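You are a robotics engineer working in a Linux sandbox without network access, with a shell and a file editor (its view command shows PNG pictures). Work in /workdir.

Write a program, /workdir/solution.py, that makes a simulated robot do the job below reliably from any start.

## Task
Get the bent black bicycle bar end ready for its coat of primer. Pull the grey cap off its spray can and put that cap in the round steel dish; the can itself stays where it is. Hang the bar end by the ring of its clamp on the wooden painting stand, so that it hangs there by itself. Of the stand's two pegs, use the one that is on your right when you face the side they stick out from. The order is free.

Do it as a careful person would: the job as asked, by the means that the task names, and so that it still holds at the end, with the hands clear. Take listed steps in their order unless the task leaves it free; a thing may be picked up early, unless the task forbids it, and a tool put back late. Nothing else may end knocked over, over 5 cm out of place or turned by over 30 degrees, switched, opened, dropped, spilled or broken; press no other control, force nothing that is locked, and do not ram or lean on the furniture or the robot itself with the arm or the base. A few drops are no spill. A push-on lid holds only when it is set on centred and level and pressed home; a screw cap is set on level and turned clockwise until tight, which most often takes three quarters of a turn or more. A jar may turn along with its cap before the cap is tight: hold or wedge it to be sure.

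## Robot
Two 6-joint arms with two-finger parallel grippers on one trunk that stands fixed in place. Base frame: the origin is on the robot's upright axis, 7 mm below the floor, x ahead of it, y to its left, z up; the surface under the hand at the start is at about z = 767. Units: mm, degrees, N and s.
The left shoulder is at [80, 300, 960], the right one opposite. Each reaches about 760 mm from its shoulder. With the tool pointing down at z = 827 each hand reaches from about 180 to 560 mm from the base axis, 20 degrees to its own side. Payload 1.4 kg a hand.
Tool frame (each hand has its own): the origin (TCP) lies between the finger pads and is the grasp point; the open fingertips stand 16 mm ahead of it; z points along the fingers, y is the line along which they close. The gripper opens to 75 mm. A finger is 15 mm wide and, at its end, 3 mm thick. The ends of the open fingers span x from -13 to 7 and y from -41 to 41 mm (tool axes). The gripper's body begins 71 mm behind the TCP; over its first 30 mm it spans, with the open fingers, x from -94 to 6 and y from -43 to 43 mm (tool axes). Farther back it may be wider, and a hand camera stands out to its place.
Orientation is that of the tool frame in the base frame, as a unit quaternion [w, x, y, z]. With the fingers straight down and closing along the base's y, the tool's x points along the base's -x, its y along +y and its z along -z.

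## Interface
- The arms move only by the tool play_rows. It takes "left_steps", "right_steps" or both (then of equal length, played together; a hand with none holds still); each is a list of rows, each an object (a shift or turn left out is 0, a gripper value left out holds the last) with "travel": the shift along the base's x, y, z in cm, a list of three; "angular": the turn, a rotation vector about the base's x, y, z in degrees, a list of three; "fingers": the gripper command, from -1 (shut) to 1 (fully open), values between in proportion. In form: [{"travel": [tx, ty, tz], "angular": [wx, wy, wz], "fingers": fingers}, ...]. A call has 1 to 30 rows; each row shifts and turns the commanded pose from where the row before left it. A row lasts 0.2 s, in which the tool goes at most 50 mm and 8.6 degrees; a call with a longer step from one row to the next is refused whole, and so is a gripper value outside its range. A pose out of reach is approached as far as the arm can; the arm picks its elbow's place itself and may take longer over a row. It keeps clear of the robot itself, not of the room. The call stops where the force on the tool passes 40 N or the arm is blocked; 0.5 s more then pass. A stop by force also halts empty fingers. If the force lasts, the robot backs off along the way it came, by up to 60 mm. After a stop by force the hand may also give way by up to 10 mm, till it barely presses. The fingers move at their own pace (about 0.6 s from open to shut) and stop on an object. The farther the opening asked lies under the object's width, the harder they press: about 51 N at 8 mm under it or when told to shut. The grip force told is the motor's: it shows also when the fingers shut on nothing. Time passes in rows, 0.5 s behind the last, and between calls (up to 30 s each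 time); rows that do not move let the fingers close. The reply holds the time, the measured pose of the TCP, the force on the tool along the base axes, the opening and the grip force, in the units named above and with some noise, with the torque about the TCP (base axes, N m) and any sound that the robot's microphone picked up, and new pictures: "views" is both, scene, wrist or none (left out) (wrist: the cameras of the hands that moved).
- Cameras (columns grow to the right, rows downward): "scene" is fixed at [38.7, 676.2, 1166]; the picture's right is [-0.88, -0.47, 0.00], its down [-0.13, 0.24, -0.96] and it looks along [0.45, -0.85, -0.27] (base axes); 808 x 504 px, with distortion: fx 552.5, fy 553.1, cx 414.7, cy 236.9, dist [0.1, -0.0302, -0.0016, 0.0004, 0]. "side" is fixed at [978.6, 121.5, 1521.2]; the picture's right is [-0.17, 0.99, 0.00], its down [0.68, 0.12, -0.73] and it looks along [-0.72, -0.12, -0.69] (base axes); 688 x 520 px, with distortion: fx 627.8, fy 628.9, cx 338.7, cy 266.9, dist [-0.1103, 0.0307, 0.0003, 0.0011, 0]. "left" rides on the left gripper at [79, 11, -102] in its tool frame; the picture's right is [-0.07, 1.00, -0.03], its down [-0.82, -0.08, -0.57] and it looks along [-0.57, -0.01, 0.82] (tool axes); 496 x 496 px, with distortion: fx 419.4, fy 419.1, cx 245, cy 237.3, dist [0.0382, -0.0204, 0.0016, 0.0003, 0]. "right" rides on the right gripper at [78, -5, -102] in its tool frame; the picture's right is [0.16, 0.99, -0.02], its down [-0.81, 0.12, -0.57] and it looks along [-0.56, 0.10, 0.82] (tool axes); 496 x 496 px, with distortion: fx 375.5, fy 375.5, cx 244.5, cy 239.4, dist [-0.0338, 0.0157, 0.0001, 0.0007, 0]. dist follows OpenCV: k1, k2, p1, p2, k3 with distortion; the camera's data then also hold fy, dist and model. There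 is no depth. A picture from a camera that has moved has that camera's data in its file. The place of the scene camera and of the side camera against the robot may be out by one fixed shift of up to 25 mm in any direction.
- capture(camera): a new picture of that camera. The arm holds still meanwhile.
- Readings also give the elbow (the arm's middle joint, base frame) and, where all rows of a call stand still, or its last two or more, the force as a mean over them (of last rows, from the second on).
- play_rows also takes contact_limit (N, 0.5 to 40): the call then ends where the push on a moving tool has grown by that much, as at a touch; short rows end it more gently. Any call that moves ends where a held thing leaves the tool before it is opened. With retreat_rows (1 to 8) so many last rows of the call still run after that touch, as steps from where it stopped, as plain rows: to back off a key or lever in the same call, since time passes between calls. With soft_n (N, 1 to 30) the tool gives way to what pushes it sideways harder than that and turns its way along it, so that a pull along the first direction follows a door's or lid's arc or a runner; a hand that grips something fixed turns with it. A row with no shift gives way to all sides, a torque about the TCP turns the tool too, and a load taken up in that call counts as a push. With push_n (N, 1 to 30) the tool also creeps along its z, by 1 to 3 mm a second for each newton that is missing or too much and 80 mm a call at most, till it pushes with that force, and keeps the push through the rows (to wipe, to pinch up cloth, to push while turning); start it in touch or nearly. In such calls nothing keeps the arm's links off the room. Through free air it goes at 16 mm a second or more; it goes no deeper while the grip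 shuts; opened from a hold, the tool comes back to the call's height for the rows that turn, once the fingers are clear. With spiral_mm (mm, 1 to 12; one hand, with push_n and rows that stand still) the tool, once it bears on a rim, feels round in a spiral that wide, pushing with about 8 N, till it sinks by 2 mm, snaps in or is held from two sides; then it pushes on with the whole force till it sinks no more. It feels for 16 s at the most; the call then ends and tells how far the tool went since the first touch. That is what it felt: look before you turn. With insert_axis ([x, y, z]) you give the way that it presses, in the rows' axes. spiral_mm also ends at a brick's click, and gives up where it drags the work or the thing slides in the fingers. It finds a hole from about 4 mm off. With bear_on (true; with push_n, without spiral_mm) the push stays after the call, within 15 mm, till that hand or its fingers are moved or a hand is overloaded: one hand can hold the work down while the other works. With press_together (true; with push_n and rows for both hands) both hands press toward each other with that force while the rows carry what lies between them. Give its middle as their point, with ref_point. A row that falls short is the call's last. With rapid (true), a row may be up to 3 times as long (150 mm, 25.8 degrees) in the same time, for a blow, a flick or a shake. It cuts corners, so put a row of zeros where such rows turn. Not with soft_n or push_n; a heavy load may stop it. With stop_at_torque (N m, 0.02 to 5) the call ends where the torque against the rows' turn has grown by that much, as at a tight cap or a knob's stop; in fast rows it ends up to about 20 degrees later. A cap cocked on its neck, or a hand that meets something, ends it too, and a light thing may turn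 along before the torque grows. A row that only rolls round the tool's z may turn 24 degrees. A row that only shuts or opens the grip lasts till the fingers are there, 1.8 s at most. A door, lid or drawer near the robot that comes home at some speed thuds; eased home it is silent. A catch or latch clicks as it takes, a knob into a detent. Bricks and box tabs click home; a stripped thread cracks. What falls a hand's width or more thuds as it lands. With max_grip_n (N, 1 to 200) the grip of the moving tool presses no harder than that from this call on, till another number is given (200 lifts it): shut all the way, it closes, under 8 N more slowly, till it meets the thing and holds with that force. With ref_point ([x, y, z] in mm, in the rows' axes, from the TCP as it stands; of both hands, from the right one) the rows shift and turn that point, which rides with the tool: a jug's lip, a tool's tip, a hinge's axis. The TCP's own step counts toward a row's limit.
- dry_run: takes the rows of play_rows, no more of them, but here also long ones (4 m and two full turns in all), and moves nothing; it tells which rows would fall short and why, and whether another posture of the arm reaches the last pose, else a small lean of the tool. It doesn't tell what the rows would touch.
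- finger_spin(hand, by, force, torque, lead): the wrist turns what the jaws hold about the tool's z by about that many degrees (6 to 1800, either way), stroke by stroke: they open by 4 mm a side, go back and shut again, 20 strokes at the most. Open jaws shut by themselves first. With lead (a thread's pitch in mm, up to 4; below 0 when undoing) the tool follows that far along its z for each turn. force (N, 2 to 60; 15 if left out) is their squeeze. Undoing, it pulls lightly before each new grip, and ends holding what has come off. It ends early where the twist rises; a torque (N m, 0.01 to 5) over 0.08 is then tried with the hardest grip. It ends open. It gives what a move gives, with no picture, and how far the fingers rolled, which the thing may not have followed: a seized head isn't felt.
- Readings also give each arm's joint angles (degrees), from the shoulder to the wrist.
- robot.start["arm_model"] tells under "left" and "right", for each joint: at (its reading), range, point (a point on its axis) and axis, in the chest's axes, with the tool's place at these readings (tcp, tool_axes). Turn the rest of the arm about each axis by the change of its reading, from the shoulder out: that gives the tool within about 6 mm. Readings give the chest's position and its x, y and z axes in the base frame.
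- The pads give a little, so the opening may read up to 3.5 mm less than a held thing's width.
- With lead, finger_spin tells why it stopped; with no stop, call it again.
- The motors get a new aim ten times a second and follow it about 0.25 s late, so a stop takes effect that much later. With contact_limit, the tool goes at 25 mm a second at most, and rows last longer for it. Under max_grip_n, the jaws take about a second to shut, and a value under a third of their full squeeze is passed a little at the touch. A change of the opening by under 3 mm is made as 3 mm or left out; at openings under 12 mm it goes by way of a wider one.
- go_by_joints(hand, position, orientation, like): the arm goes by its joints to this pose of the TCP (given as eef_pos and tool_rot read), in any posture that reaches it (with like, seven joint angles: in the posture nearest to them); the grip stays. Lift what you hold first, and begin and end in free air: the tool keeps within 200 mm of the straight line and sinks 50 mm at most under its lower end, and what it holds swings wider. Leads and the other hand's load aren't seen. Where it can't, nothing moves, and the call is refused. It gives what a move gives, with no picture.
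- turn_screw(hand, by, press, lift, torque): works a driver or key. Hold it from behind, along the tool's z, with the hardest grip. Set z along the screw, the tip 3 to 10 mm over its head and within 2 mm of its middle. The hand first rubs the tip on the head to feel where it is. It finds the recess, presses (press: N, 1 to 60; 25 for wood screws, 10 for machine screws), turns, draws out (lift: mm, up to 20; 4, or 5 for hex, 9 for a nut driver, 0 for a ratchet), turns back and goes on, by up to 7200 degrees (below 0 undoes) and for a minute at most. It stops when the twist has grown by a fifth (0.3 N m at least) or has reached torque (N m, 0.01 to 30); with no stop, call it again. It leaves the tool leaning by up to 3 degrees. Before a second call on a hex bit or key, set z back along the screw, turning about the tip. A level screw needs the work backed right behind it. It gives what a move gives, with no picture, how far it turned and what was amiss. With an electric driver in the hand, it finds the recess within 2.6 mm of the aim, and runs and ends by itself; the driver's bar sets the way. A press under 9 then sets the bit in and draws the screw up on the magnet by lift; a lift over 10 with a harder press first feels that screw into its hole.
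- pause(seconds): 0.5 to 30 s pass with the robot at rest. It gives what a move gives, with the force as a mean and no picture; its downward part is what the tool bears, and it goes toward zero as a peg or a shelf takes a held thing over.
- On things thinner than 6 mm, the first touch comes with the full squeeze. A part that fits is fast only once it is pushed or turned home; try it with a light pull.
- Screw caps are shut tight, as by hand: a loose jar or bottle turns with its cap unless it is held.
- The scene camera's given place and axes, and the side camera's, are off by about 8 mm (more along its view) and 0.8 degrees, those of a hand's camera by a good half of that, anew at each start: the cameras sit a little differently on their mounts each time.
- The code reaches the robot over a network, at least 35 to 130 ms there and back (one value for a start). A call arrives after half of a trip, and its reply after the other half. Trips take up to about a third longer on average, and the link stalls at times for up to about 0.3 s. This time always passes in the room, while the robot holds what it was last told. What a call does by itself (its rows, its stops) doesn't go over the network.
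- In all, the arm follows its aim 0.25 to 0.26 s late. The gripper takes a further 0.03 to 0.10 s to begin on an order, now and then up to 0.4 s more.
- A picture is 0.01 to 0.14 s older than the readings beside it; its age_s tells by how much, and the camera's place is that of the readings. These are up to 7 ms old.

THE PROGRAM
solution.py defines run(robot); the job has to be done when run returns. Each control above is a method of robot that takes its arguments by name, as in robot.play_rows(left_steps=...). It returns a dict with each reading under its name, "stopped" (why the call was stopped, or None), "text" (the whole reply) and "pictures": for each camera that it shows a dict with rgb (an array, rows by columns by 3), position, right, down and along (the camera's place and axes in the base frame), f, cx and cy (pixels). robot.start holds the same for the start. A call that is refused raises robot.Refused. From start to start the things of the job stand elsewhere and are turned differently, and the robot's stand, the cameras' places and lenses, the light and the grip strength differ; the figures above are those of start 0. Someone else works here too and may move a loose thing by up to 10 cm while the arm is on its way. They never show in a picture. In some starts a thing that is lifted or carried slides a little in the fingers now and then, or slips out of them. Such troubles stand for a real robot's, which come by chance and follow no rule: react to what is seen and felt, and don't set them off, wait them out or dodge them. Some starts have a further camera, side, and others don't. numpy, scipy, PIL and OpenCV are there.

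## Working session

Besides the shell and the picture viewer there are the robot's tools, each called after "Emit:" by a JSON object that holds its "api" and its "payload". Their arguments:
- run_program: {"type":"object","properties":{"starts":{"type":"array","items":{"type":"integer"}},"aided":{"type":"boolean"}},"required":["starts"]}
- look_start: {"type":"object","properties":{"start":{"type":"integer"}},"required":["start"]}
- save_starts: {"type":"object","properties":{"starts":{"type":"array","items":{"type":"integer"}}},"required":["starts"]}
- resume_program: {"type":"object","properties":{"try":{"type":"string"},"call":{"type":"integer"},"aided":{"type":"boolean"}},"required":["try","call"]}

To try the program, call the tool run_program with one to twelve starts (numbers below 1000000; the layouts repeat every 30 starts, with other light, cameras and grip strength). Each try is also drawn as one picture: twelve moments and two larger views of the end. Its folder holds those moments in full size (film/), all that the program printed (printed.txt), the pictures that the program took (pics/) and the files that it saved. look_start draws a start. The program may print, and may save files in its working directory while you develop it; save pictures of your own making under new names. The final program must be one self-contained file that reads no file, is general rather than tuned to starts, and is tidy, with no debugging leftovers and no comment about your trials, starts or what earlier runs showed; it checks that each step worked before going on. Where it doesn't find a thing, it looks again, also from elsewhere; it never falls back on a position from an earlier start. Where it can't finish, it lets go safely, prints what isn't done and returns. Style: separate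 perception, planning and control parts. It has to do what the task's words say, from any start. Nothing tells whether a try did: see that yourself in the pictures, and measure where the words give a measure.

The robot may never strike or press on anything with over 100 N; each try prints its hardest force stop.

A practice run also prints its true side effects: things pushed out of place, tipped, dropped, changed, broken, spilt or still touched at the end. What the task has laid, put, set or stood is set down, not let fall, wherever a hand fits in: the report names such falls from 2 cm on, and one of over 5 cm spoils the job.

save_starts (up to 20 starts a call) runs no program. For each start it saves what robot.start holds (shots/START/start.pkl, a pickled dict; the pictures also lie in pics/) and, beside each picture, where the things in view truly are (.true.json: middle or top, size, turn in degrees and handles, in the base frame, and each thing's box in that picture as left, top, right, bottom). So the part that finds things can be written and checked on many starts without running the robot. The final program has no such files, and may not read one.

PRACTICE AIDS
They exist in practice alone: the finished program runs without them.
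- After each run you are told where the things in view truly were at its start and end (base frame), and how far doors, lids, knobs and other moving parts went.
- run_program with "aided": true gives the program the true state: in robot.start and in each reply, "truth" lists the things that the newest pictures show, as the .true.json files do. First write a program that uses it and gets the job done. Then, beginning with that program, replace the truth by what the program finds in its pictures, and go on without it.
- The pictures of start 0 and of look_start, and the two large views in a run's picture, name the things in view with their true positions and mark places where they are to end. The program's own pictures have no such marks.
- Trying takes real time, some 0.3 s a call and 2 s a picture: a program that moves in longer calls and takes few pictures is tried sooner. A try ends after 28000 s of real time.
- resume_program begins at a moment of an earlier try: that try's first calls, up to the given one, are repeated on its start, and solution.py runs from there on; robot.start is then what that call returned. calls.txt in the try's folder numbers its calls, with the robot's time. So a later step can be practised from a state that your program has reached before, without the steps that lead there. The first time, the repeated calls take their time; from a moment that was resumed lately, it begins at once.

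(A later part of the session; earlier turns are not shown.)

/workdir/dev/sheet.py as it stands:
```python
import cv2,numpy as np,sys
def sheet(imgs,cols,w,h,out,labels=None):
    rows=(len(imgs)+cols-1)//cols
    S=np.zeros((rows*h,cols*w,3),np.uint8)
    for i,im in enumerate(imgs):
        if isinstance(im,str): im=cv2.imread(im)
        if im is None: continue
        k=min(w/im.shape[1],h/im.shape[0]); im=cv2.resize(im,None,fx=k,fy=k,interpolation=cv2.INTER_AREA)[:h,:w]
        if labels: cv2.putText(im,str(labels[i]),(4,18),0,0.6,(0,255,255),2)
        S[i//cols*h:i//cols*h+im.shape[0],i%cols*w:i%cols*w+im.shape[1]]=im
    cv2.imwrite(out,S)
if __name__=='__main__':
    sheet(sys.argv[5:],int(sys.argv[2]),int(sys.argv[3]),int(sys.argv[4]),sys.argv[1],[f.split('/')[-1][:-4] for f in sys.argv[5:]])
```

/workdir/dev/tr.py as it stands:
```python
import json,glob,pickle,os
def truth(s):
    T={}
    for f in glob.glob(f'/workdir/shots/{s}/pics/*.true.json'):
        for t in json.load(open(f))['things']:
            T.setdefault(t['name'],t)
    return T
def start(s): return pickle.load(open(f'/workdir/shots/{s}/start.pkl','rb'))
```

```bash
cd /workdir && ls runs/003_start0 runs/003_start0/* | head -70 | tr '\n' ' '; cut -c1-400 runs/003_start0/printed.txt | head -70; head -8 runs/003_start0/calls.txt | cut -c1-200; cd dev; python3 sheet.py s1.jpg 4 496 496 $(ls ../runs/003_start0/pics/*_left.png | tail -4) $(ls ../runs/003_start0/pics/*_right.png | tail -4)
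```

```text
runs/003_start0/calls.txt runs/003_start0/film.png runs/003_start0/log.pkl runs/003_start0/printed.txt runs/003_start0/solution.py  runs/003_start0: calls.txt film film.png log.pkl pics printed.txt solution.py  runs/003_start0/film: 00_0s.png 01_5s.png 02_5s.png 03_8s.png 04_8s.png 05_10s.png 06_10s.png 07_12s.png 08_12s.png 09_15s.png 10_15s.png 11_15s.png  runs/003_start0/pics: 000_left.json 000_left.png 000_right.json 000_right.png 000_scene.json 000_scene.png 000_side.json 000_side.png 006_left.json 006_left.png 008_left.json 008_left.png 009_right.json 009_right.png 010_scene.json 010_scene.png 011_side.json 011_side.png 013_left.json 013_left.png 014_right.json 014_right.png 015_scene.json 015_scene.png 016_side.json 016_side.png 018_left.json 018_left.png 019_right.json 019_right.png 020_scene.json 020_scene.png 021_side.json 021_side.png 023_left.json 023_left.png 024_right.json 024_right.png 025_scene.json 025_scene.png /workdir/runs/003_start0 ['.link', 'solution.py', 'printed.txt', 'pics'] ['Refused', 'start']
left cmd [ 397.7  298.8 1035.9] err [ -0.8  -0.8 -25.4] [ 0.  -0.5 -0.3] F [-3.9, 0.5, -2.3] w 75.0 0.2 [0.3, 25.2, 0.0, 66.7, 87.7, 90.0, 0.0] None
right cmd [ 397.1 -301.4 1034.8] err [ -1.    0.  -25.8] [ 0.1 -0.2  0. ] F [-4.7, -1.1, -2.5] w 75.0 0.1 [-0.3, 25.1, 0.0, 67.2, 87.5, 89.9, -0.3] None
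time_s: 1.8
left_eef_pos: [396.9, 298.0, 1010.5]
left_tool_rot: [0.004, 0.003, 1.0, 0.0]
left_force: [-3.9, 0.5, -2.3]
left_moment: [-0.01, -0.04, -0.01]
left_gripper_width: 75.0
left_gripper_force: 0.2
left_joint angles: [0.3, 25.2, 0.0, 66.7, 87.7, 90.0, 0.0]
left_elbow: [192.0, 299.0, 1199.0]
left hand out of reach, approached as far as the arm can: row 6 (row 6: joint 4 at its end (1 is at the shoulder); short by 26.0 mm and 0.0 degrees)
right_eef_pos: [396.1, -301.4, 1009.0]
right_tool_rot: [0.002, 0.0, 1.0, 0.001]
right_force: [-4.7, -1.1, -2.5]
right_moment: [0.02, -0.06, -0.02]
right_gripper_width: 75.0
right_gripper_force: 0.1
right_joint angles: [-0.3, 25.1, 0.0, 67.2, 87.5, 89.9, -0.3]
right_elbow: [192.0, -301.1, 1199.1]
right hand out of reach, approached as far as the arm can: row 6 (row 6: joint 4 at its end (1 is at the shoulder); short by 26.0 mm and 0.0 degrees)
left joints allow a turn about the tool's z of: [120.0, -120.0]
right joints allow a turn about the tool's z of: [120.0, -120.0]
chest position: [-0.0, -0.1, 959.9]
chest axes: [[1.0, 0.0, 0.0], [0.0, 1.0, 0.0], [0.0, 0.0, 1.0]]
dict_keys(['stopped', 'text', 'time_s', 'left_eef_pos', 'left_tool_rot', 'left_force', 'left_moment', 'left_gripper_width', 'left_gripper_force', 'left_joint angles', 'left_elbow', 'left hand out of reach, approached as far as the arm can', 'right_eef_pos', 'right_tool_rot', 'right_force', 'right_moment', 'right_gripper_width', 'right_gripper_force', 'right_joint angles', 'right_elbow', 'right han
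left cmd [ 397.7  298.8 1035.9] err [ -0.8  -0.8 -25.4] [ 0.  -0.5 -0.3] F [-4.7, -0.1, -1.7] w 75.0 0.1 [0.3, 25.2, 0.0, 66.7, 87.7, 90.0, 0.0] None
right cmd [ 397.1 -301.4 1034.8] err [ -1.    0.  -25.8] [ 0.2 -0.3  0. ] F [-3.9, 0.4, -1.1] w 75.0 0.0 [-0.3, 25.0, 0.0, 67.2, 87.5, 89.8, -0.3] None
left cmd [ 397.7  298.8 1035.9] err [ -0.8  -0.8 -25.4] [ 0.  -0.5 -0.3] F [-5.1, 0.4, -1.3] w 75.0 0.1 [0.3, 25.2, 0.0, 66.7, 87.7, 90.0, 0.0] None
right cmd [ 397.1 -301.4 1034.8] err [ -1.    0.  -25.8] [ 0.2 -0.3  0. ] F [-4.8, -0.7, -2.5] w 75.0 0.1 [-0.3, 25.0, 0.0, 67.2, 87.5, 89.8, -0.3] None
left cmd [ 397.7  298.8 1035.9] err [ -0.8  -0.8 -25.4] [ 0.  -0.5 -0.3] F [-3.7, -0.4, -2.5] w 75.0 0.0 [0.3, 25.2, 0.0, 66.7, 87.7, 90.0, 0.0] None
right cmd [ 397.1 -301.4 1034.8] err [ -1.    0.  -25.8] [ 0.2 -0.3  0. ] F [-4.6, -0.5, -2.6] w 75.0 0.1 [-0.3, 25.0, 0.0, 67.2, 87.5, 89.8, -0.3] None
taken dict_keys(['stopped', 'text', 'taken', 'truth', 'pictures'])
left cmd [ 300.  200. 1060.] err [  0.6  -1.3 -26.7] [-0.2  0.3 -0.2] F [2.3, -0.8, 2.3] w 75.0 0.1 [22.0, -0.7, 0.0, 92.1, 78.9, 91.7, 11.7] None
right cmd [ 300. -200. 1060.] err [ -0.9   0.6 -26.1] [0.1 0.2 0.3] F [2.5, 0.4, 2.5] w 75.0 0.1 [22.0, -1.0, 0.0, 92.3, 79.1, 91.8, 11.6] None
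left cmd [ 330.  170. 1100.] err [ -1.1   2.3 -30.7] [0.4 0.9 0.5] F [1.6, -0.4, -0.9] w 75.0 0.0 [25.5, -3.9, 0.0, 88.4, 71.5, 90.4, 0.8] None
right cmd [ 330. -170. 1100.] err [ -0.6  -1.2 -29.8] [-0.5  0.7 -0.7] F [1.4, -0.2, -1.5] w 75.0 0.1 [25.7, -3.8, 0.0, 88.1, 71.5, 90.6, 1.2] None
left cmd [ 350.  200. 1130.] err [  0.1  -0.7 -26.9] [0.2 0.3 0.3] F [2.2, -1.4, 1.8] w 75.0 0.0 [14.3, -22.4, 0.0, 105.5, 48.2, 78.3, -10.2] None
right cmd [ 350. -200. 1130.] err [ -0.8   0.7 -26.7] [-0.1  0.4 -0.1] F [0.1, 1.7, 0.5] w 75.0 0.0 [14.1, -22.5, 0.0, 105.4, 48.5, 78.0, -10.3] None
left cmd [ 300.  330. 1080.] err [  0.   -2.9 -26.4] [-0.2 -0.5 -0.4] F [-0.4, -0.2, -1.9] w 75.0 0.0 [-6.6, -8.8, 0.0, 95.0, 78.4, 90.6, 2.9] None
right cmd [ 300. -330. 1080.] err [  0.3   1.8 -26.5] [ 0.2 -0.1  0.5] F [-2.5, 0.9, -2.9] w 75.0 0.0 [-6.8, -8.5, 0.0, 94.7, 78.6, 90.5, 2.5] None
{'stopped': None, 'text': 'left hand would fall short: row 1, 2 (row 1: joint 4 at its end (1 is at the shoulder); short by 11.0 mm and 0.0 degrees; no clear posture reaches the last pose from here)', 'left hand would fall short': 'row 1, 2 (row 1: joint 4 at its end (1 is at the shoulder); short by 11.0 mm and 0.0 degrees; no clear posture reaches the last pose from here)', 'truth': [{'name': 'gr
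left hand would fall short: row 1, 2 (row 1: joint 4 at its end (1 is at the shoulder); short by 131.0 mm and 0.0 degrees; no clear posture reaches the last pose from here)
1 1.8 s play_rows
2 3.0 s play_rows
3 4.2 s play_rows
4 5.4 s play_rows
5 5.5 s capture
6 7.5 s play_rows
7 7.5 s capture
8 7.6 s capture
```

View /workdir/dev/s1.jpg

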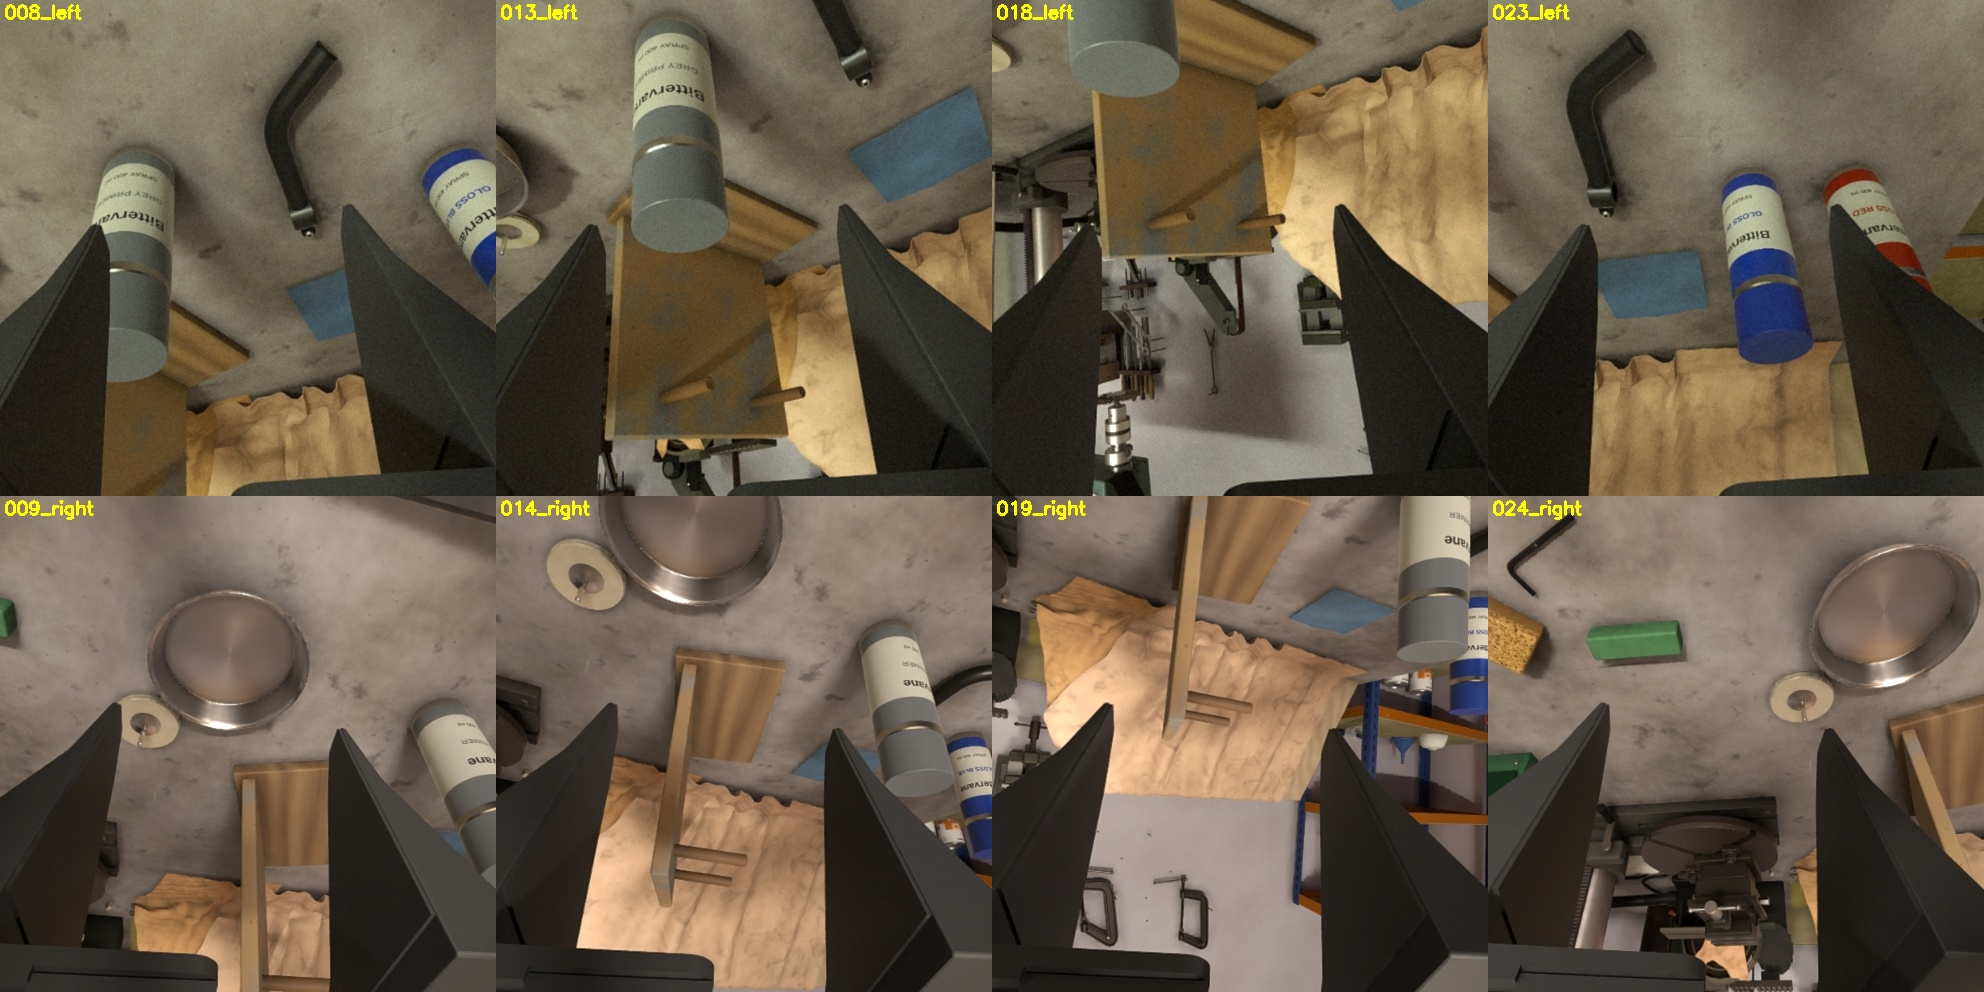

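```bash
cd /workdir/dev && python3 -c "
from tr import *
import numpy as np
from scipy.spatial.transform import Rotation as Rot
np.set_printoptions(suppress=True,precision=2,linewidth=150)
def zero(m,q):
    R=np.eye(3);t=np.zeros(3);out=[]
    for a,p,ax,qq in zip(m['at'],m['point'],m['axis'],q):
        p=np.array(p);ax=np.array(ax)
        out.append((R@p+t,R@ax))
        if np.linalg.norm(ax)<.5: continue
        Q=Rot.from_rotvec(ax/np.linalg.norm(ax)*np.radians(qq-a)).as_matrix()
        t=t+R@(p-Q@p);R=R@Q
    return out,R@m['tcp']+t,R@np.array(m['tool_axes']).T
for s in (0,19):
  for h in('left','right'):
    o,p,R=zero(start(s)['arm_model'][h],[0,0,0,90,0,90,0])
    print(s,h,[(a.round(1).tolist(),b.round(2).tolist()) for a,b in o],p,R.ravel())
"
python3 -c "
import cv2
from sheet import *
def crop(f,x,y,r,k): 
    im=cv2.imread(f); im=cv2.getRectSubPix(im,(2*r,2*r),(x,y)); im=(255*(im/255.)**0.6).astype('uint8'); return cv2.resize(im,None,fx=k,fy=k,interpolation=cv2.INTER_CUBIC)
ims=[crop('../shots/1/pics/000_left.png',130,225,50,6),crop('../shots/8/pics/000_left.png',218,170,50,6),crop('../shots/12/pics/000_scene.png',500,440,75,4),crop('../shots/25/pics/000_scene.png',370,465,60,5),crop('../shots/14/pics/000_scene.png',545,420,60,5),crop('../shots/7/pics/000_side.png',355,455,100,3)]
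sheet(ims,3,600,600,'s1.jpg')"
```

```text
0 left [([60.0, 300.0, -40.9], [0.0, 0.0, -1.0]), ([80.0, 300.0, 0.0], [-0.0, 1.0, 0.0]), ([80.0, 300.0, 0.0], [0.0, 0.0, 0.0]), ([80.0, 299.9, 264.0], [-0.0, 1.0, -0.0]), ([325.0, 299.9, 324.0], [-0.0, 1.0, -0.0]), ([399.0, 300.0, 363.5], [0.0, 0.0, 1.0]), ([434.3, 300.0, 324.0], [-1.0, 0.0, 0.0])] [565.24 299.95 279.95] [-0.  0.  1.  0.  1. -0. -1.  0. -0.]
0 right [([60.0, -300.0, -40.9], [0.0, 0.0, 1.0]), ([80.0, -300.0, 0.0], [-0.0, 1.0, 0.0]), ([80.0, -300.0, 0.0], [0.0, 0.0, 0.0]), ([80.0, -300.0, 264.0], [-0.0, 1.0, 0.0]), ([325.0, -300.0, 324.0], [-0.0, 1.0, 0.0]), ([399.0, -300.0, 363.6], [-0.0, -0.0, -1.0]), ([434.3, -300.0, 324.0], [1.0, -0.0, 0.0])] [ 565.33 -300.06  279.97] [ 0.  0.  1. -0.  1. -0. -1. -0.  0.]
19 left [([60.0, 300.0, -40.9], [0.0, 0.0, -1.0]), ([80.0, 299.9, 0.0], [-0.0, 1.0, 0.0]), ([80.0, 299.9, 0.0], [0.0, 0.0, 0.0]), ([80.0, 300.0, 264.0], [-0.0, 1.0, -0.0]), ([325.0, 300.0, 323.9], [-0.0, 1.0, 0.0]), ([399.0, 300.1, 363.5], [-0.0, -0.0, 1.0]), ([434.2, 300.0, 324.0], [-1.0, -0.0, -0.0])] [565.28 300.01 279.93] [ 0. -0.  1. -0.  1.  0. -1. -0.  0.]
19 right [([60.0, -300.0, -40.9], [0.0, 0.0, 1.0]), ([80.0, -299.9, 0.0], [-0.0, 1.0, 0.0]), ([80.0, -299.9, 0.0], [0.0, 0.0, 0.0]), ([80.0, -299.9, 264.0], [-0.0, 1.0, -0.0]), ([325.0, -300.0, 324.0], [-0.0, 1.0, 0.0]), ([399.0, -300.0, 363.4], [-0.0, -0.0, -1.0]), ([434.3, -300.0, 323.9], [1.0, -0.0, -0.0])] [ 565.28 -299.98  279.97] [-0.  0.  1.  0.  1. -0. -1.  0. -0.]
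```

View /workdir/dev/s1.jpg

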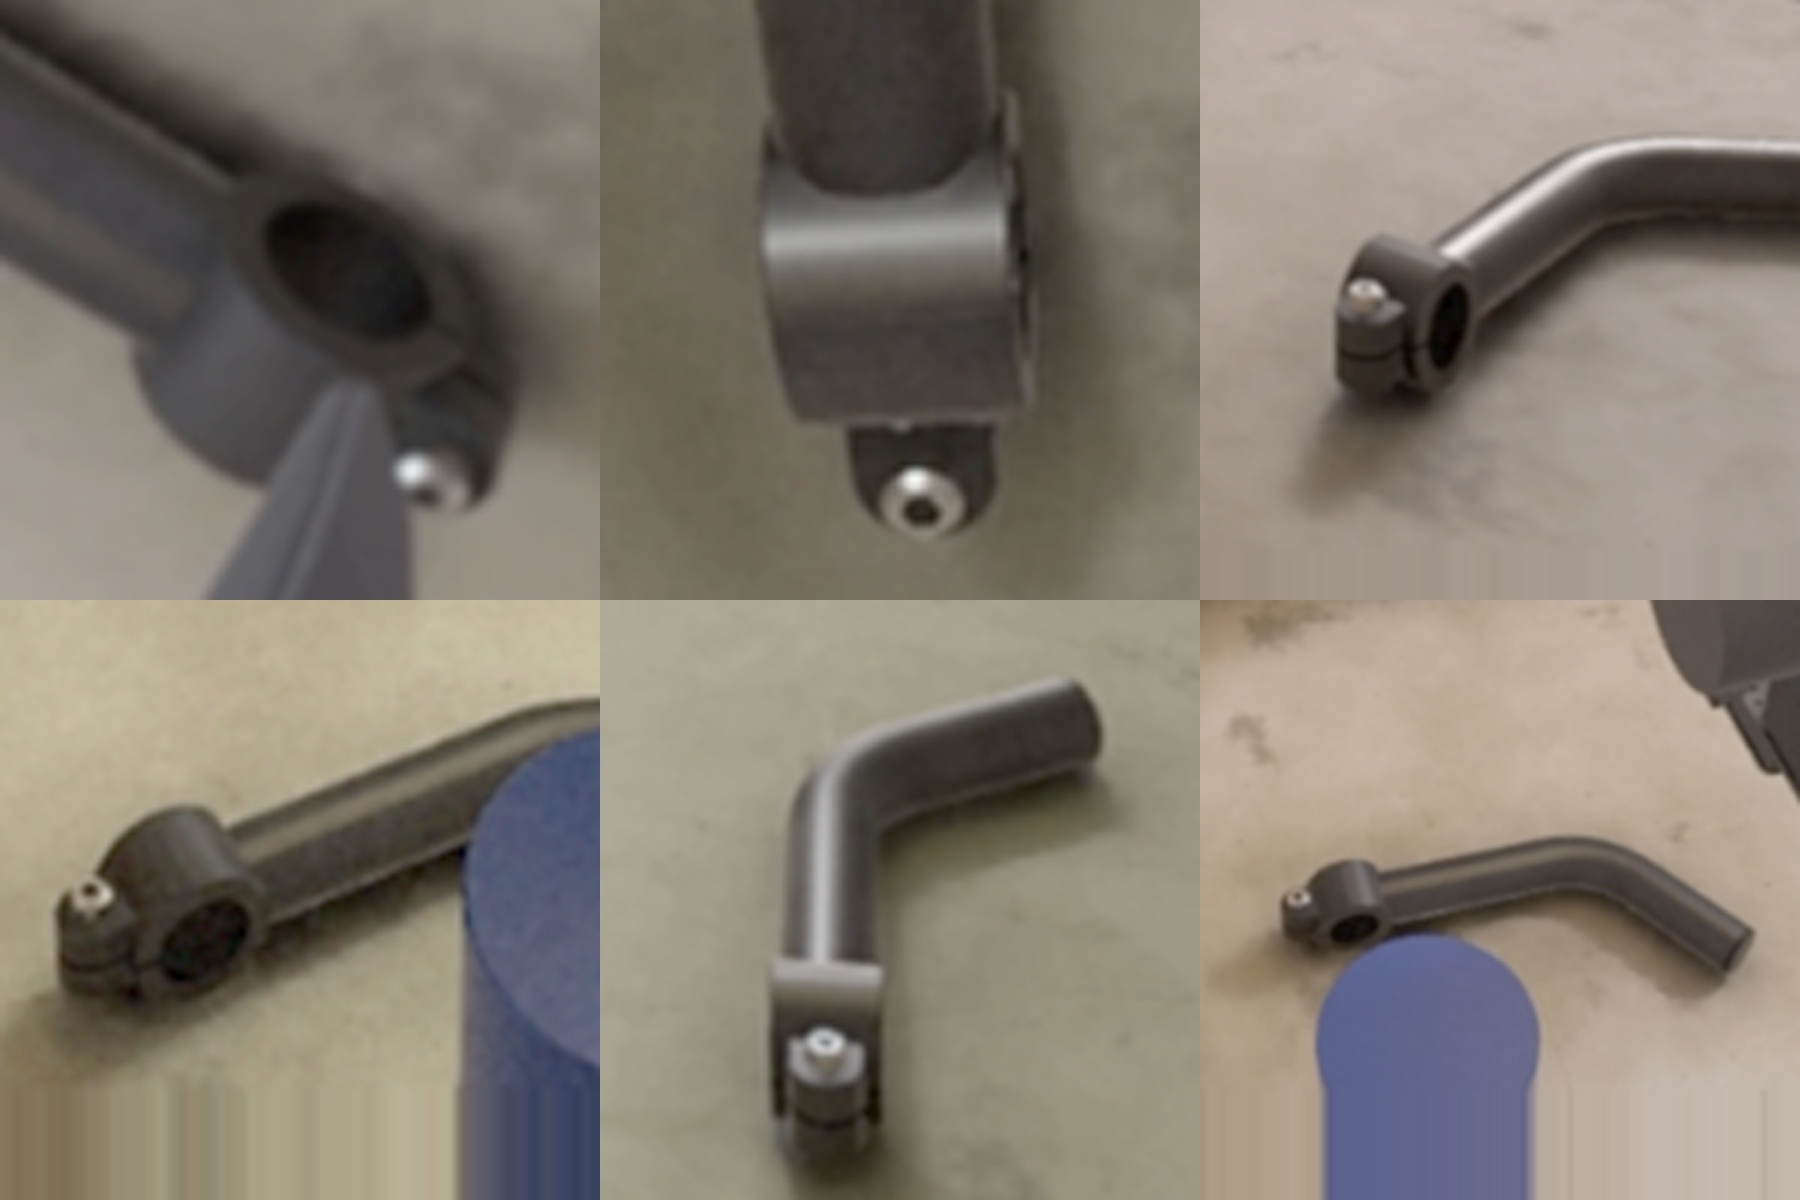

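```bash
mkdir -p /workdir/src && cd /workdir/src && cat > a_geometry.py <<'E'
import itertools
from dataclasses import dataclass

import cv2
import numpy as np
from scipy.spatial.transform import Rotation

# ======================================================================================
# Geometry. Lengths are in mm, angles in degrees, poses are 4 x 4 matrices.
# ======================================================================================

X, Y, Z = np.eye(3)
HANDS = ("left", "right")


def unit(v):
    v = np.asarray(v, float)
    return v / np.maximum(np.linalg.norm(v, axis=-1, keepdims=True), 1e-9)


def length(v):
    return np.linalg.norm(v, axis=-1)


def heading(v):
    return np.degrees(np.arctan2(v[1], v[0]))


def bearing(angle):
    return np.array([np.cos(np.radians(angle)), np.sin(np.radians(angle)), 0.0])


def wrap(angle):
    return (angle + 180.0) % 360.0 - 180.0


def rotation(vector):
    return cv2.Rodrigues(np.radians(np.asarray(vector, float)))[0]


def rotation_vector(matrix):
    return Rotation.from_matrix(matrix[:3, :3]).as_rotvec(degrees=True)


def make_pose(position=(0, 0, 0), axes=np.eye(3)):
    pose = np.eye(4)
    pose[:3, :3], pose[:3, 3] = axes, position
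    return pose


def upright(position, yaw=0.0):
    return make_pose(position, rotation(Z * yaw))


def inverse(pose):
    return make_pose(-pose[:3, :3].T @ pose[:3, 3], pose[:3, :3].T)


def apply(pose, points):
    return np.asarray(points, float) @ pose[:3, :3].T + pose[:3, 3]


def origin(pose):
    return pose[:3, 3].copy()


def shifted(pose, shift):
    return make_pose(pose[:3, 3] + shift, pose[:3, :3])


def turn_about(point, vector):
    """The motion that turns everything about a point by a rotation vector."""
    axes = rotation(vector)
    return make_pose(point - axes @ point, axes)


def difference(start, end):
    """The shift and the rotation vector that lead from one pose to another."""
    return end[:3, 3] - start[:3, 3], rotation_vector(end[:3, :3] @ start[:3, :3].T)


def interpolate(start, end, step, turn_step):
    """Evenly spaced poses after start, up to and including end."""
    shift, turn = difference(start, end)
    count = max(1, int(np.ceil(max(length(shift) / step, length(turn) / turn_step))))
    return [make_pose(start[:3, 3] + shift * k, rotation(turn * k) @ start[:3, :3])
            for k in np.arange(1, count + 1) / count]


def tool_axes(azimuth, tilt, roll=0.0):
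    """Tool axes with the fingers tilted from straight down towards an azimuth."""
    return rotation(Z * azimuth) @ rotation(Y * (180.0 - tilt)) @ rotation(Z * roll)
E
cat > kinematics.py <<'E'
from a_geometry import *


class Kinematics:
    """Closed-form kinematics of one arm, read from the robot's own arm model."""

    JOINTS = [0, 1, 3, 4, 5, 6]
    SQUARE = np.array([0.0, 0.0, 90.0, 0.0, 90.0, 0.0])  # upper arm up, forearm and tool ahead

    def __init__(self, model, chest):
        self.at = np.array(model["at"])[self.JOINTS]
        self.limits = np.array(model["range"])[self.JOINTS]
        self.points = np.array(model["point"])[self.JOINTS] + chest
        self.axes = unit(np.array(model["axis"])[self.JOINTS])
        self.tool = make_pose(np.array(model["tcp"]) + chest, np.array(model["tool_axes"]).T)
        points, axes, tool = self.forward(self.SQUARE)
        self.signs = np.sign((axes * [Z, Y, Y, Y, Z, X]).sum(axis=1))
        self.base = points[0] * [1, 1, 0]
        self.shoulder = points[1] - self.base
        self.upper, self.fore = points[2] - points[1], points[3] - points[2]
        self.wrist_link = points[4, 0] - points[3, 0]
        self.wrist = apply(inverse(tool), points[3] + X * self.wrist_link)
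        self.square_axes = tool[:3, :3]

    def forward(self, angles):
        """A point on each joint's axis, the axes and the tool's pose."""
        motion, points, axes = np.eye(4), [], []
        for point, axis, change in zip(self.points, self.axes, angles - self.at):
            points.append(apply(motion, point))
            axes.append(motion[:3, :3] @ axis)
            motion = motion @ turn_about(point, axis * change)
        return np.array(points), np.array(axes), motion @ self.tool

    def solve(self, pose):
        """The joint angles for a tool pose with the elbow up, or None beyond the arm's length."""
        wrist = apply(pose, self.wrist) - self.base
        swing = heading(wrist)
        to_plane = rotation(-Z * swing)
        axes = to_plane @ pose[:3, :3]
        pitch = heading([axes[0, 2], -axes[2, 2]])
        yaw = np.degrees(np.arcsin(np.clip(axes[1, 2], -1, 1)))
        pitched = rotation(Y * pitch)
        rolled = (pitched @ rotation(Z * yaw)).T @ axes @ self.square_axes.T
        reach = to_plane @ wrist - pitched[:, 0] * self.wrist_link - self.shoulder
        upper, fore, span = length(self.upper), length(self.fore), length(reach)
        if not abs(upper - fore) < span < upper + fore:
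            return None
        bend = np.arccos((span ** 2 - upper ** 2 - fore ** 2) / (2 * upper * fore))
        lean = heading(reach[[2, 0]]) - heading([upper + fore * np.cos(bend), fore * np.sin(bend)])
        elbow = np.degrees(bend) - heading(self.fore[[2, 0]])
        changes = [swing, lean, elbow, wrap(pitch - lean - elbow), yaw, heading(rolled[1:, 1])]
        return self.SQUARE + self.signs * changes

    def reserve(self, pose):
        """Degrees left to the nearest joint limit or to a straight elbow; below 0 out of reach."""
        angles = self.solve(pose)
        if angles is None:
            return -90.0
        bend = angles[2] - self.SQUARE[2] + heading(self.fore[[2, 0]])
        return min((angles - self.limits[:, 0]).min(), (self.limits[:, 1] - angles).min(),
                   (bend - 18.0) / 2)
E
cd ../dev && cat > t1.py <<'E'
import sys; sys.path.insert(0,'/workdir/src')
from kinematics import *
from tr import *
np.set_printoptions(suppress=True,precision=1,linewidth=170)
d=start(0)
K={h:Kinematics(d['arm_model'][h],np.array(d['chest position'])) for h in HANDS}
print(K['left'].solve(make_pose([350.1,199.3,1103.1],tool_axes(-30,50))),K['right'].solve(make_pose([350.1,-199.3,1103.1],tool_axes(30,50))))
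# max height of tcp by tilt, radius
for tilt in(-30,-15,0,10,20,35,50,70,90):
    row=[]
    for x in range(200,800,50):
        zs=[z for z in range(770,1400,10) if K['left'].reserve(make_pose([x,300,z],tool_axes(0,tilt)))>3]
        row.append(f'{x}:{min(zs)}-{max(zs)}' if zs else '')
    print(tilt,' '.join(row))
E
python3 t1.py
```

```text
[ 14.  -22.6 105.7  47.9  77.8 -10.4] [ 14.1 -22.6 105.7  47.9  77.9 -10.4]
-30 200:770-940 250:770-920 300:770-900 350:770-860 400:770-780       
-15 200:770-970 250:770-970 300:770-960 350:770-940 400:770-910 450:770-850      
0 200:770-1000 250:770-1010 300:770-1020 350:770-1010 400:770-990 450:770-960 500:770-910     
10 200:770-1030 250:770-1050 300:770-1060 350:770-1050 400:770-1040 450:770-1020 500:770-980 550:770-890    
20 200:780-1060 250:770-1080 300:770-1100 350:770-1100 400:770-1090 450:770-1080 500:770-1050 550:770-980 600:770-870   
35 200:840-1110 250:810-1150 300:770-1160 350:770-1170 400:770-1170 450:770-1160 500:770-1120 550:770-1080 600:770-1020 650:770-920  
50 200:910-1190 250:870-1220 300:850-1240 350:770-1250 400:770-1240 450:770-1220 500:770-1200 550:770-1160 600:770-1120 650:770-1060 700:770-970 
70  250:980-1330 300:940-1340 350:920-1330 400:830-1320 450:800-1310 500:770-1290 550:770-1260 600:770-1230 650:770-1190 700:770-1130 750:770-1040
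90  250:1110-1390 300:1020-1390 350:1010-1390 400:980-1390 450:940-1390 500:930-1380 550:900-1360 600:860-1330 650:770-1290 700:770-1240 750:770-1180
```

```bash
cd /workdir/dev && cat > t2.py <<'E'
import sys; sys.path.insert(0,'/workdir/src')
from kinematics import *
from tr import *
np.set_printoptions(suppress=True,precision=1,linewidth=170)
d=start(0)
K={h:Kinematics(d['arm_model'][h],np.array(d['chest position'])) for h in HANDS}
def barpose(T):
    t=T['right bar end']; z=T['grey primer spray can']['foot_top_z'][0]
    P=upright(t['centre'],t['yaw']); p=apply(P,[-68,29.2,0]); p[2]=z+16.5
    return upright(p,t['yaw'])
def pegpose(T):
    t=T['right dowel']; P=upright(np.array(t['top'])-[0,0,5],t['yaw'])
    return P@make_pose(axes=rotation(-X*9))
sites={'s45':([45,0,0],180),'s80':([80,0,0],180),'b':([133,-35,0],130),'b2':([147,-51,0],130)}
for s in range(30):
    T=truth(s); B=barpose(T); P=pegpose(T); out=[]
    for h,need in(('left',1),('right',1),('right',0)):
      for names in (('s45','s80'),('b','b2')):
        best=(-99,)
        for n in names:
          p,az=sites[n]
          for flip in(0,180):
            for tilt in(-35,-20,0,20,35):
                G=make_pose(p,tool_axes(az+flip,tilt))
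                r0=K[h].reserve(B@G) if need else 99
                if r0<=best[0] or r0<-20: continue
                for sw in(0,20,40):
                    H=make_pose(axes=rotation(Y*(90-sw)))
                    r=min(r0,*[K[h].reserve(P@make_pose([0,y,0])@H@G) for y in(-10,-70)])
                    if r>best[0]: best=(round(r),n,flip,tilt,sw)
        out.append('%-22s'%(' '.join(map(str,best)) if best[0]>-20 else '-'))
    print('%2d'%s,'|'.join(out))
E
time python3 t2.py
```

```text
 0 19 s80 0 20 20        |33 b2 0 20 20         |-                     |-                     |38 s80 0 35 40        |36 b 0 20 20          
 1 -                     |7 b2 0 35 20          |15 s80 0 35 40        |18 b2 0 35 40         |15 s80 0 35 40        |33 b2 0 35 40         
 2 -4 s80 0 20 20        |27 b2 0 35 40         |-                     |-                     |39 s45 0 35 40        |42 b2 0 35 40         
 3 3 s80 0 20 20         |29 b2 0 35 40         |-                     |-                     |38 s80 0 35 40        |36 b2 0 35 40         
 4 20 s80 0 35 40        |38 b2 0 35 40         |-                     |-                     |38 s80 0 35 40        |34 b 0 20 20          
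 5 20 s80 0 0 0          |35 b 0 35 40          |-                     |-                     |36 s45 0 35 40        |38 b 0 35 40          
 6 -                     |26 b2 0 35 40         |-                     |-                     |39 s45 0 35 40        |43 b2 0 35 40         
 7 7 s80 0 35 40         |31 b2 0 35 40         |-                     |-                     |38 s80 0 35 40        |35 b 0 20 20          
 8 21 s80 0 20 20        |39 b2 0 35 40         |-                     |-                     |32 s80 0 35 40        |30 b2 0 35 40         
 9 3 s80 0 20 20         |29 b2 0 35 40         |-                     |-                     |31 s80 0 35 40        |30 b2 0 35 40         
10 -                     |24 b2 0 35 40         |-                     |-                     |42 s80 0 20 40        |46 b2 0 20 40         
11 23 s80 0 0 0          |38 b 0 35 40          |-                     |-                     |35 s80 0 35 40        |33 b 0 20 20          
12 -                     |22 b2 0 35 20         |-                     |-                     |27 s80 0 35 40        |27 b2 0 35 40         
13 -                     |19 b2 0 35 20         |-                     |-                     |35 s80 0 35 40        |38 b2 0 35 40         
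14 -                     |18 b2 0 35 20         |-                     |-                     |27 s80 0 35 40        |28 b2 0 35 40         
15 -                     |24 b2 0 35 20         |-                     |-                     |36 s80 0 35 40        |35 b 0 35 40          
16 10 s80 0 20 20        |31 b2 0 35 40         |-                     |-                     |38 s45 0 35 40        |42 b2 0 35 40         
17 1 s80 0 20 20         |28 b2 0 35 40         |-                     |-                     |37 s80 0 35 40        |37 b2 0 35 40         
18 10 s80 0 20 20        |32 b2 0 35 40         |-                     |-                     |33 s80 0 35 40        |31 b 0 20 20          
19 25 s80 0 -20 20       |27 b 0 0 40           |-                     |-                     |3 s80 0 35 40         |14 b2 0 35 40         
20 -                     |19 b2 0 35 20         |17 s80 0 35 40        |1 b2 0 35 0           |17 s80 0 35 40        |32 b2 0 35 40         
21 8 s80 0 20 20         |31 b2 0 35 40         |-                     |-                     |41 s45 0 35 40        |43 b 0 0 20           
22 -                     |24 b2 0 35 20         |-                     |-                     |30 s80 0 35 40        |28 b 0 20 20          
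23 -5 s80 0 20 20        |27 b2 0 35 40         |-                     |-                     |39 s45 0 35 40        |43 b2 0 35 40         
24 -                     |13 b 0 35 20          |9 s80 0 35 40         |13 b2 0 35 40         |9 s80 0 35 40         |29 b2 0 35 40         
25 19 s80 0 20 20        |37 b2 0 35 40         |-                     |-                     |36 s80 0 35 40        |36 b 0 0 20           
26 -                     |-1 b2 0 35 20         |1 s80 0 35 40         |16 b2 0 35 40         |1 s80 0 35 40         |27 b2 0 35 40         
27 12 s80 0 35 40        |33 b2 0 35 40         |-                     |-                     |37 s80 0 35 40        |35 b2 0 0 20          
28 20 s80 0 0 0          |35 b2 0 20 20         |-                     |-                     |39 s45 0 35 40        |39 b2 0 0 20          
29 10 s80 0 20 20        |32 b2 0 35 40         |-                     |-                     |32 s80 0 35 40        |31 b2 0 35 40         
real	0m1.275s
user	0m1.334s
sys	0m0.076s
```

```bash
cd /workdir
cat > dev/mk.py <<'E'
import sys,re
out=''
for f in sys.argv[1:]:
    out+=re.sub(r'^from (\w+) import \*\n','',open(f).read(),flags=re.M)+'\n'
open('/workdir/solution.py','w').write(out)
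E
cat > dev/collect.py <<'E'
import pickle
def quat2R(q): return Rotation.from_quat([q[1],q[2],q[3],q[0]]).as_matrix()
class Bot:
    def __init__(s,robot):
        s.r=robot; s.last=robot.start; s.log=[]
        s.cmd={h:s.pose(h) for h in HANDS}
        s.K={h:Kinematics(robot.start['arm_model'][h],np.array(robot.start['chest position'])) for h in HANDS}
        s.T={}; s.upd(robot.start)
    def upd(s,r):
        for t in r.get('truth',[]): s.T[t['name']]=t
    def pose(s,h): return make_pose(s.last[h+'_eef_pos'],quat2R(s.last[h+'_tool_rot']))
    def move(s,h,P,step=30,hold=1,fingers=None,turn=7,**kw):
        way=[s.cmd[h]]+interpolate(s.cmd[h],P,step,turn)
        res=min(s.K[h].reserve(p) for p in way[1:])
        if res<0: print('UNREACHABLE',h,origin(P),res); return False
        rows=[dict(zip(('travel','angular'),((d[0]/10).tolist(),d[1].tolist()))) for d in map(difference,way,way[1:])]+[{'travel':[0,0,0]}]*hold
        if fingers is not None: rows[0]['fingers']=fingers
        s.cmd[h]=P
        s.last=s.r.play_rows(**{h+'_steps':rows},**kw); s.upd(s.last)
        d=difference(P,s.pose(h))
        print(h,'cmd',origin(P).round(1),'err',d[0].round(1),d[1].round(1),'F',s.last[h+'_force'],'w',s.last[h+'_gripper_width'],s.last[h+'_gripper_force'],s.last[h+'_joint angles'],s.last['stopped'])
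        return True
    def snap(s,c,tag=''):
        r=s.r.capture(camera=c); s.upd(r); s.log.append((tag,c,r,{k:v for k,v in s.last.items() if k not in('pictures','truth')})); return r
    def save(s): pickle.dump((s.r.start,s.log),open('log.pkl','wb'))
    def lookat(s,h,target,dist,tilt,daz=0):
        az=heading(np.array(target)-s.K[h].base)+daz
        R=tool_axes(az,tilt); return make_pose(np.array(target)-R@(np.array([79,0,-102])+dist*unit([-0.45,0,0.89])),R)
E
cat > dev/run1.py <<'E'
def run(robot):
    b=Bot(robot); T=b.T
    for h,sg in(('left',1),('right',-1)):
        b.move(h,make_pose(origin(b.cmd[h])*[1,1,0]+[0,0,1010],tool_axes(0,15)))
        b.snap(h)
    for h,sg in(('left',1),('right',-1)):
        for (x,y,z,az,t) in [(300,330,1045,10,12),(300,200,1045,-20,12),(280,90,1045,-40,12),(420,150,1045,-20,17),(400,130,1100,0,30),(330,170,1100,-25,25),(400,200,1130,-30,45),(450,100,1100,-10,45),(380,250,1100,-50,30),(350,330,1060,0,20)]:
            if b.move(h,make_pose([x,sg*y,z],tool_axes(sg*az,t))): b.snap(h)
    b.snap('scene');b.snap('side')
    c=T['right bar end']['centre']
    for tilt,daz,dist in[(0,0,300),(-10,-20,250),(0,-40,220),(10,-40,200),(0,0,300)]:
        if b.move('left',b.lookat('left',c,dist,tilt,daz)): b.snap('left','bar')
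    b.save()
E
python3 dev/mk.py src/a_geometry.py src/kinematics.py dev/collect.py dev/run1.py
```

```text
(no output)
```

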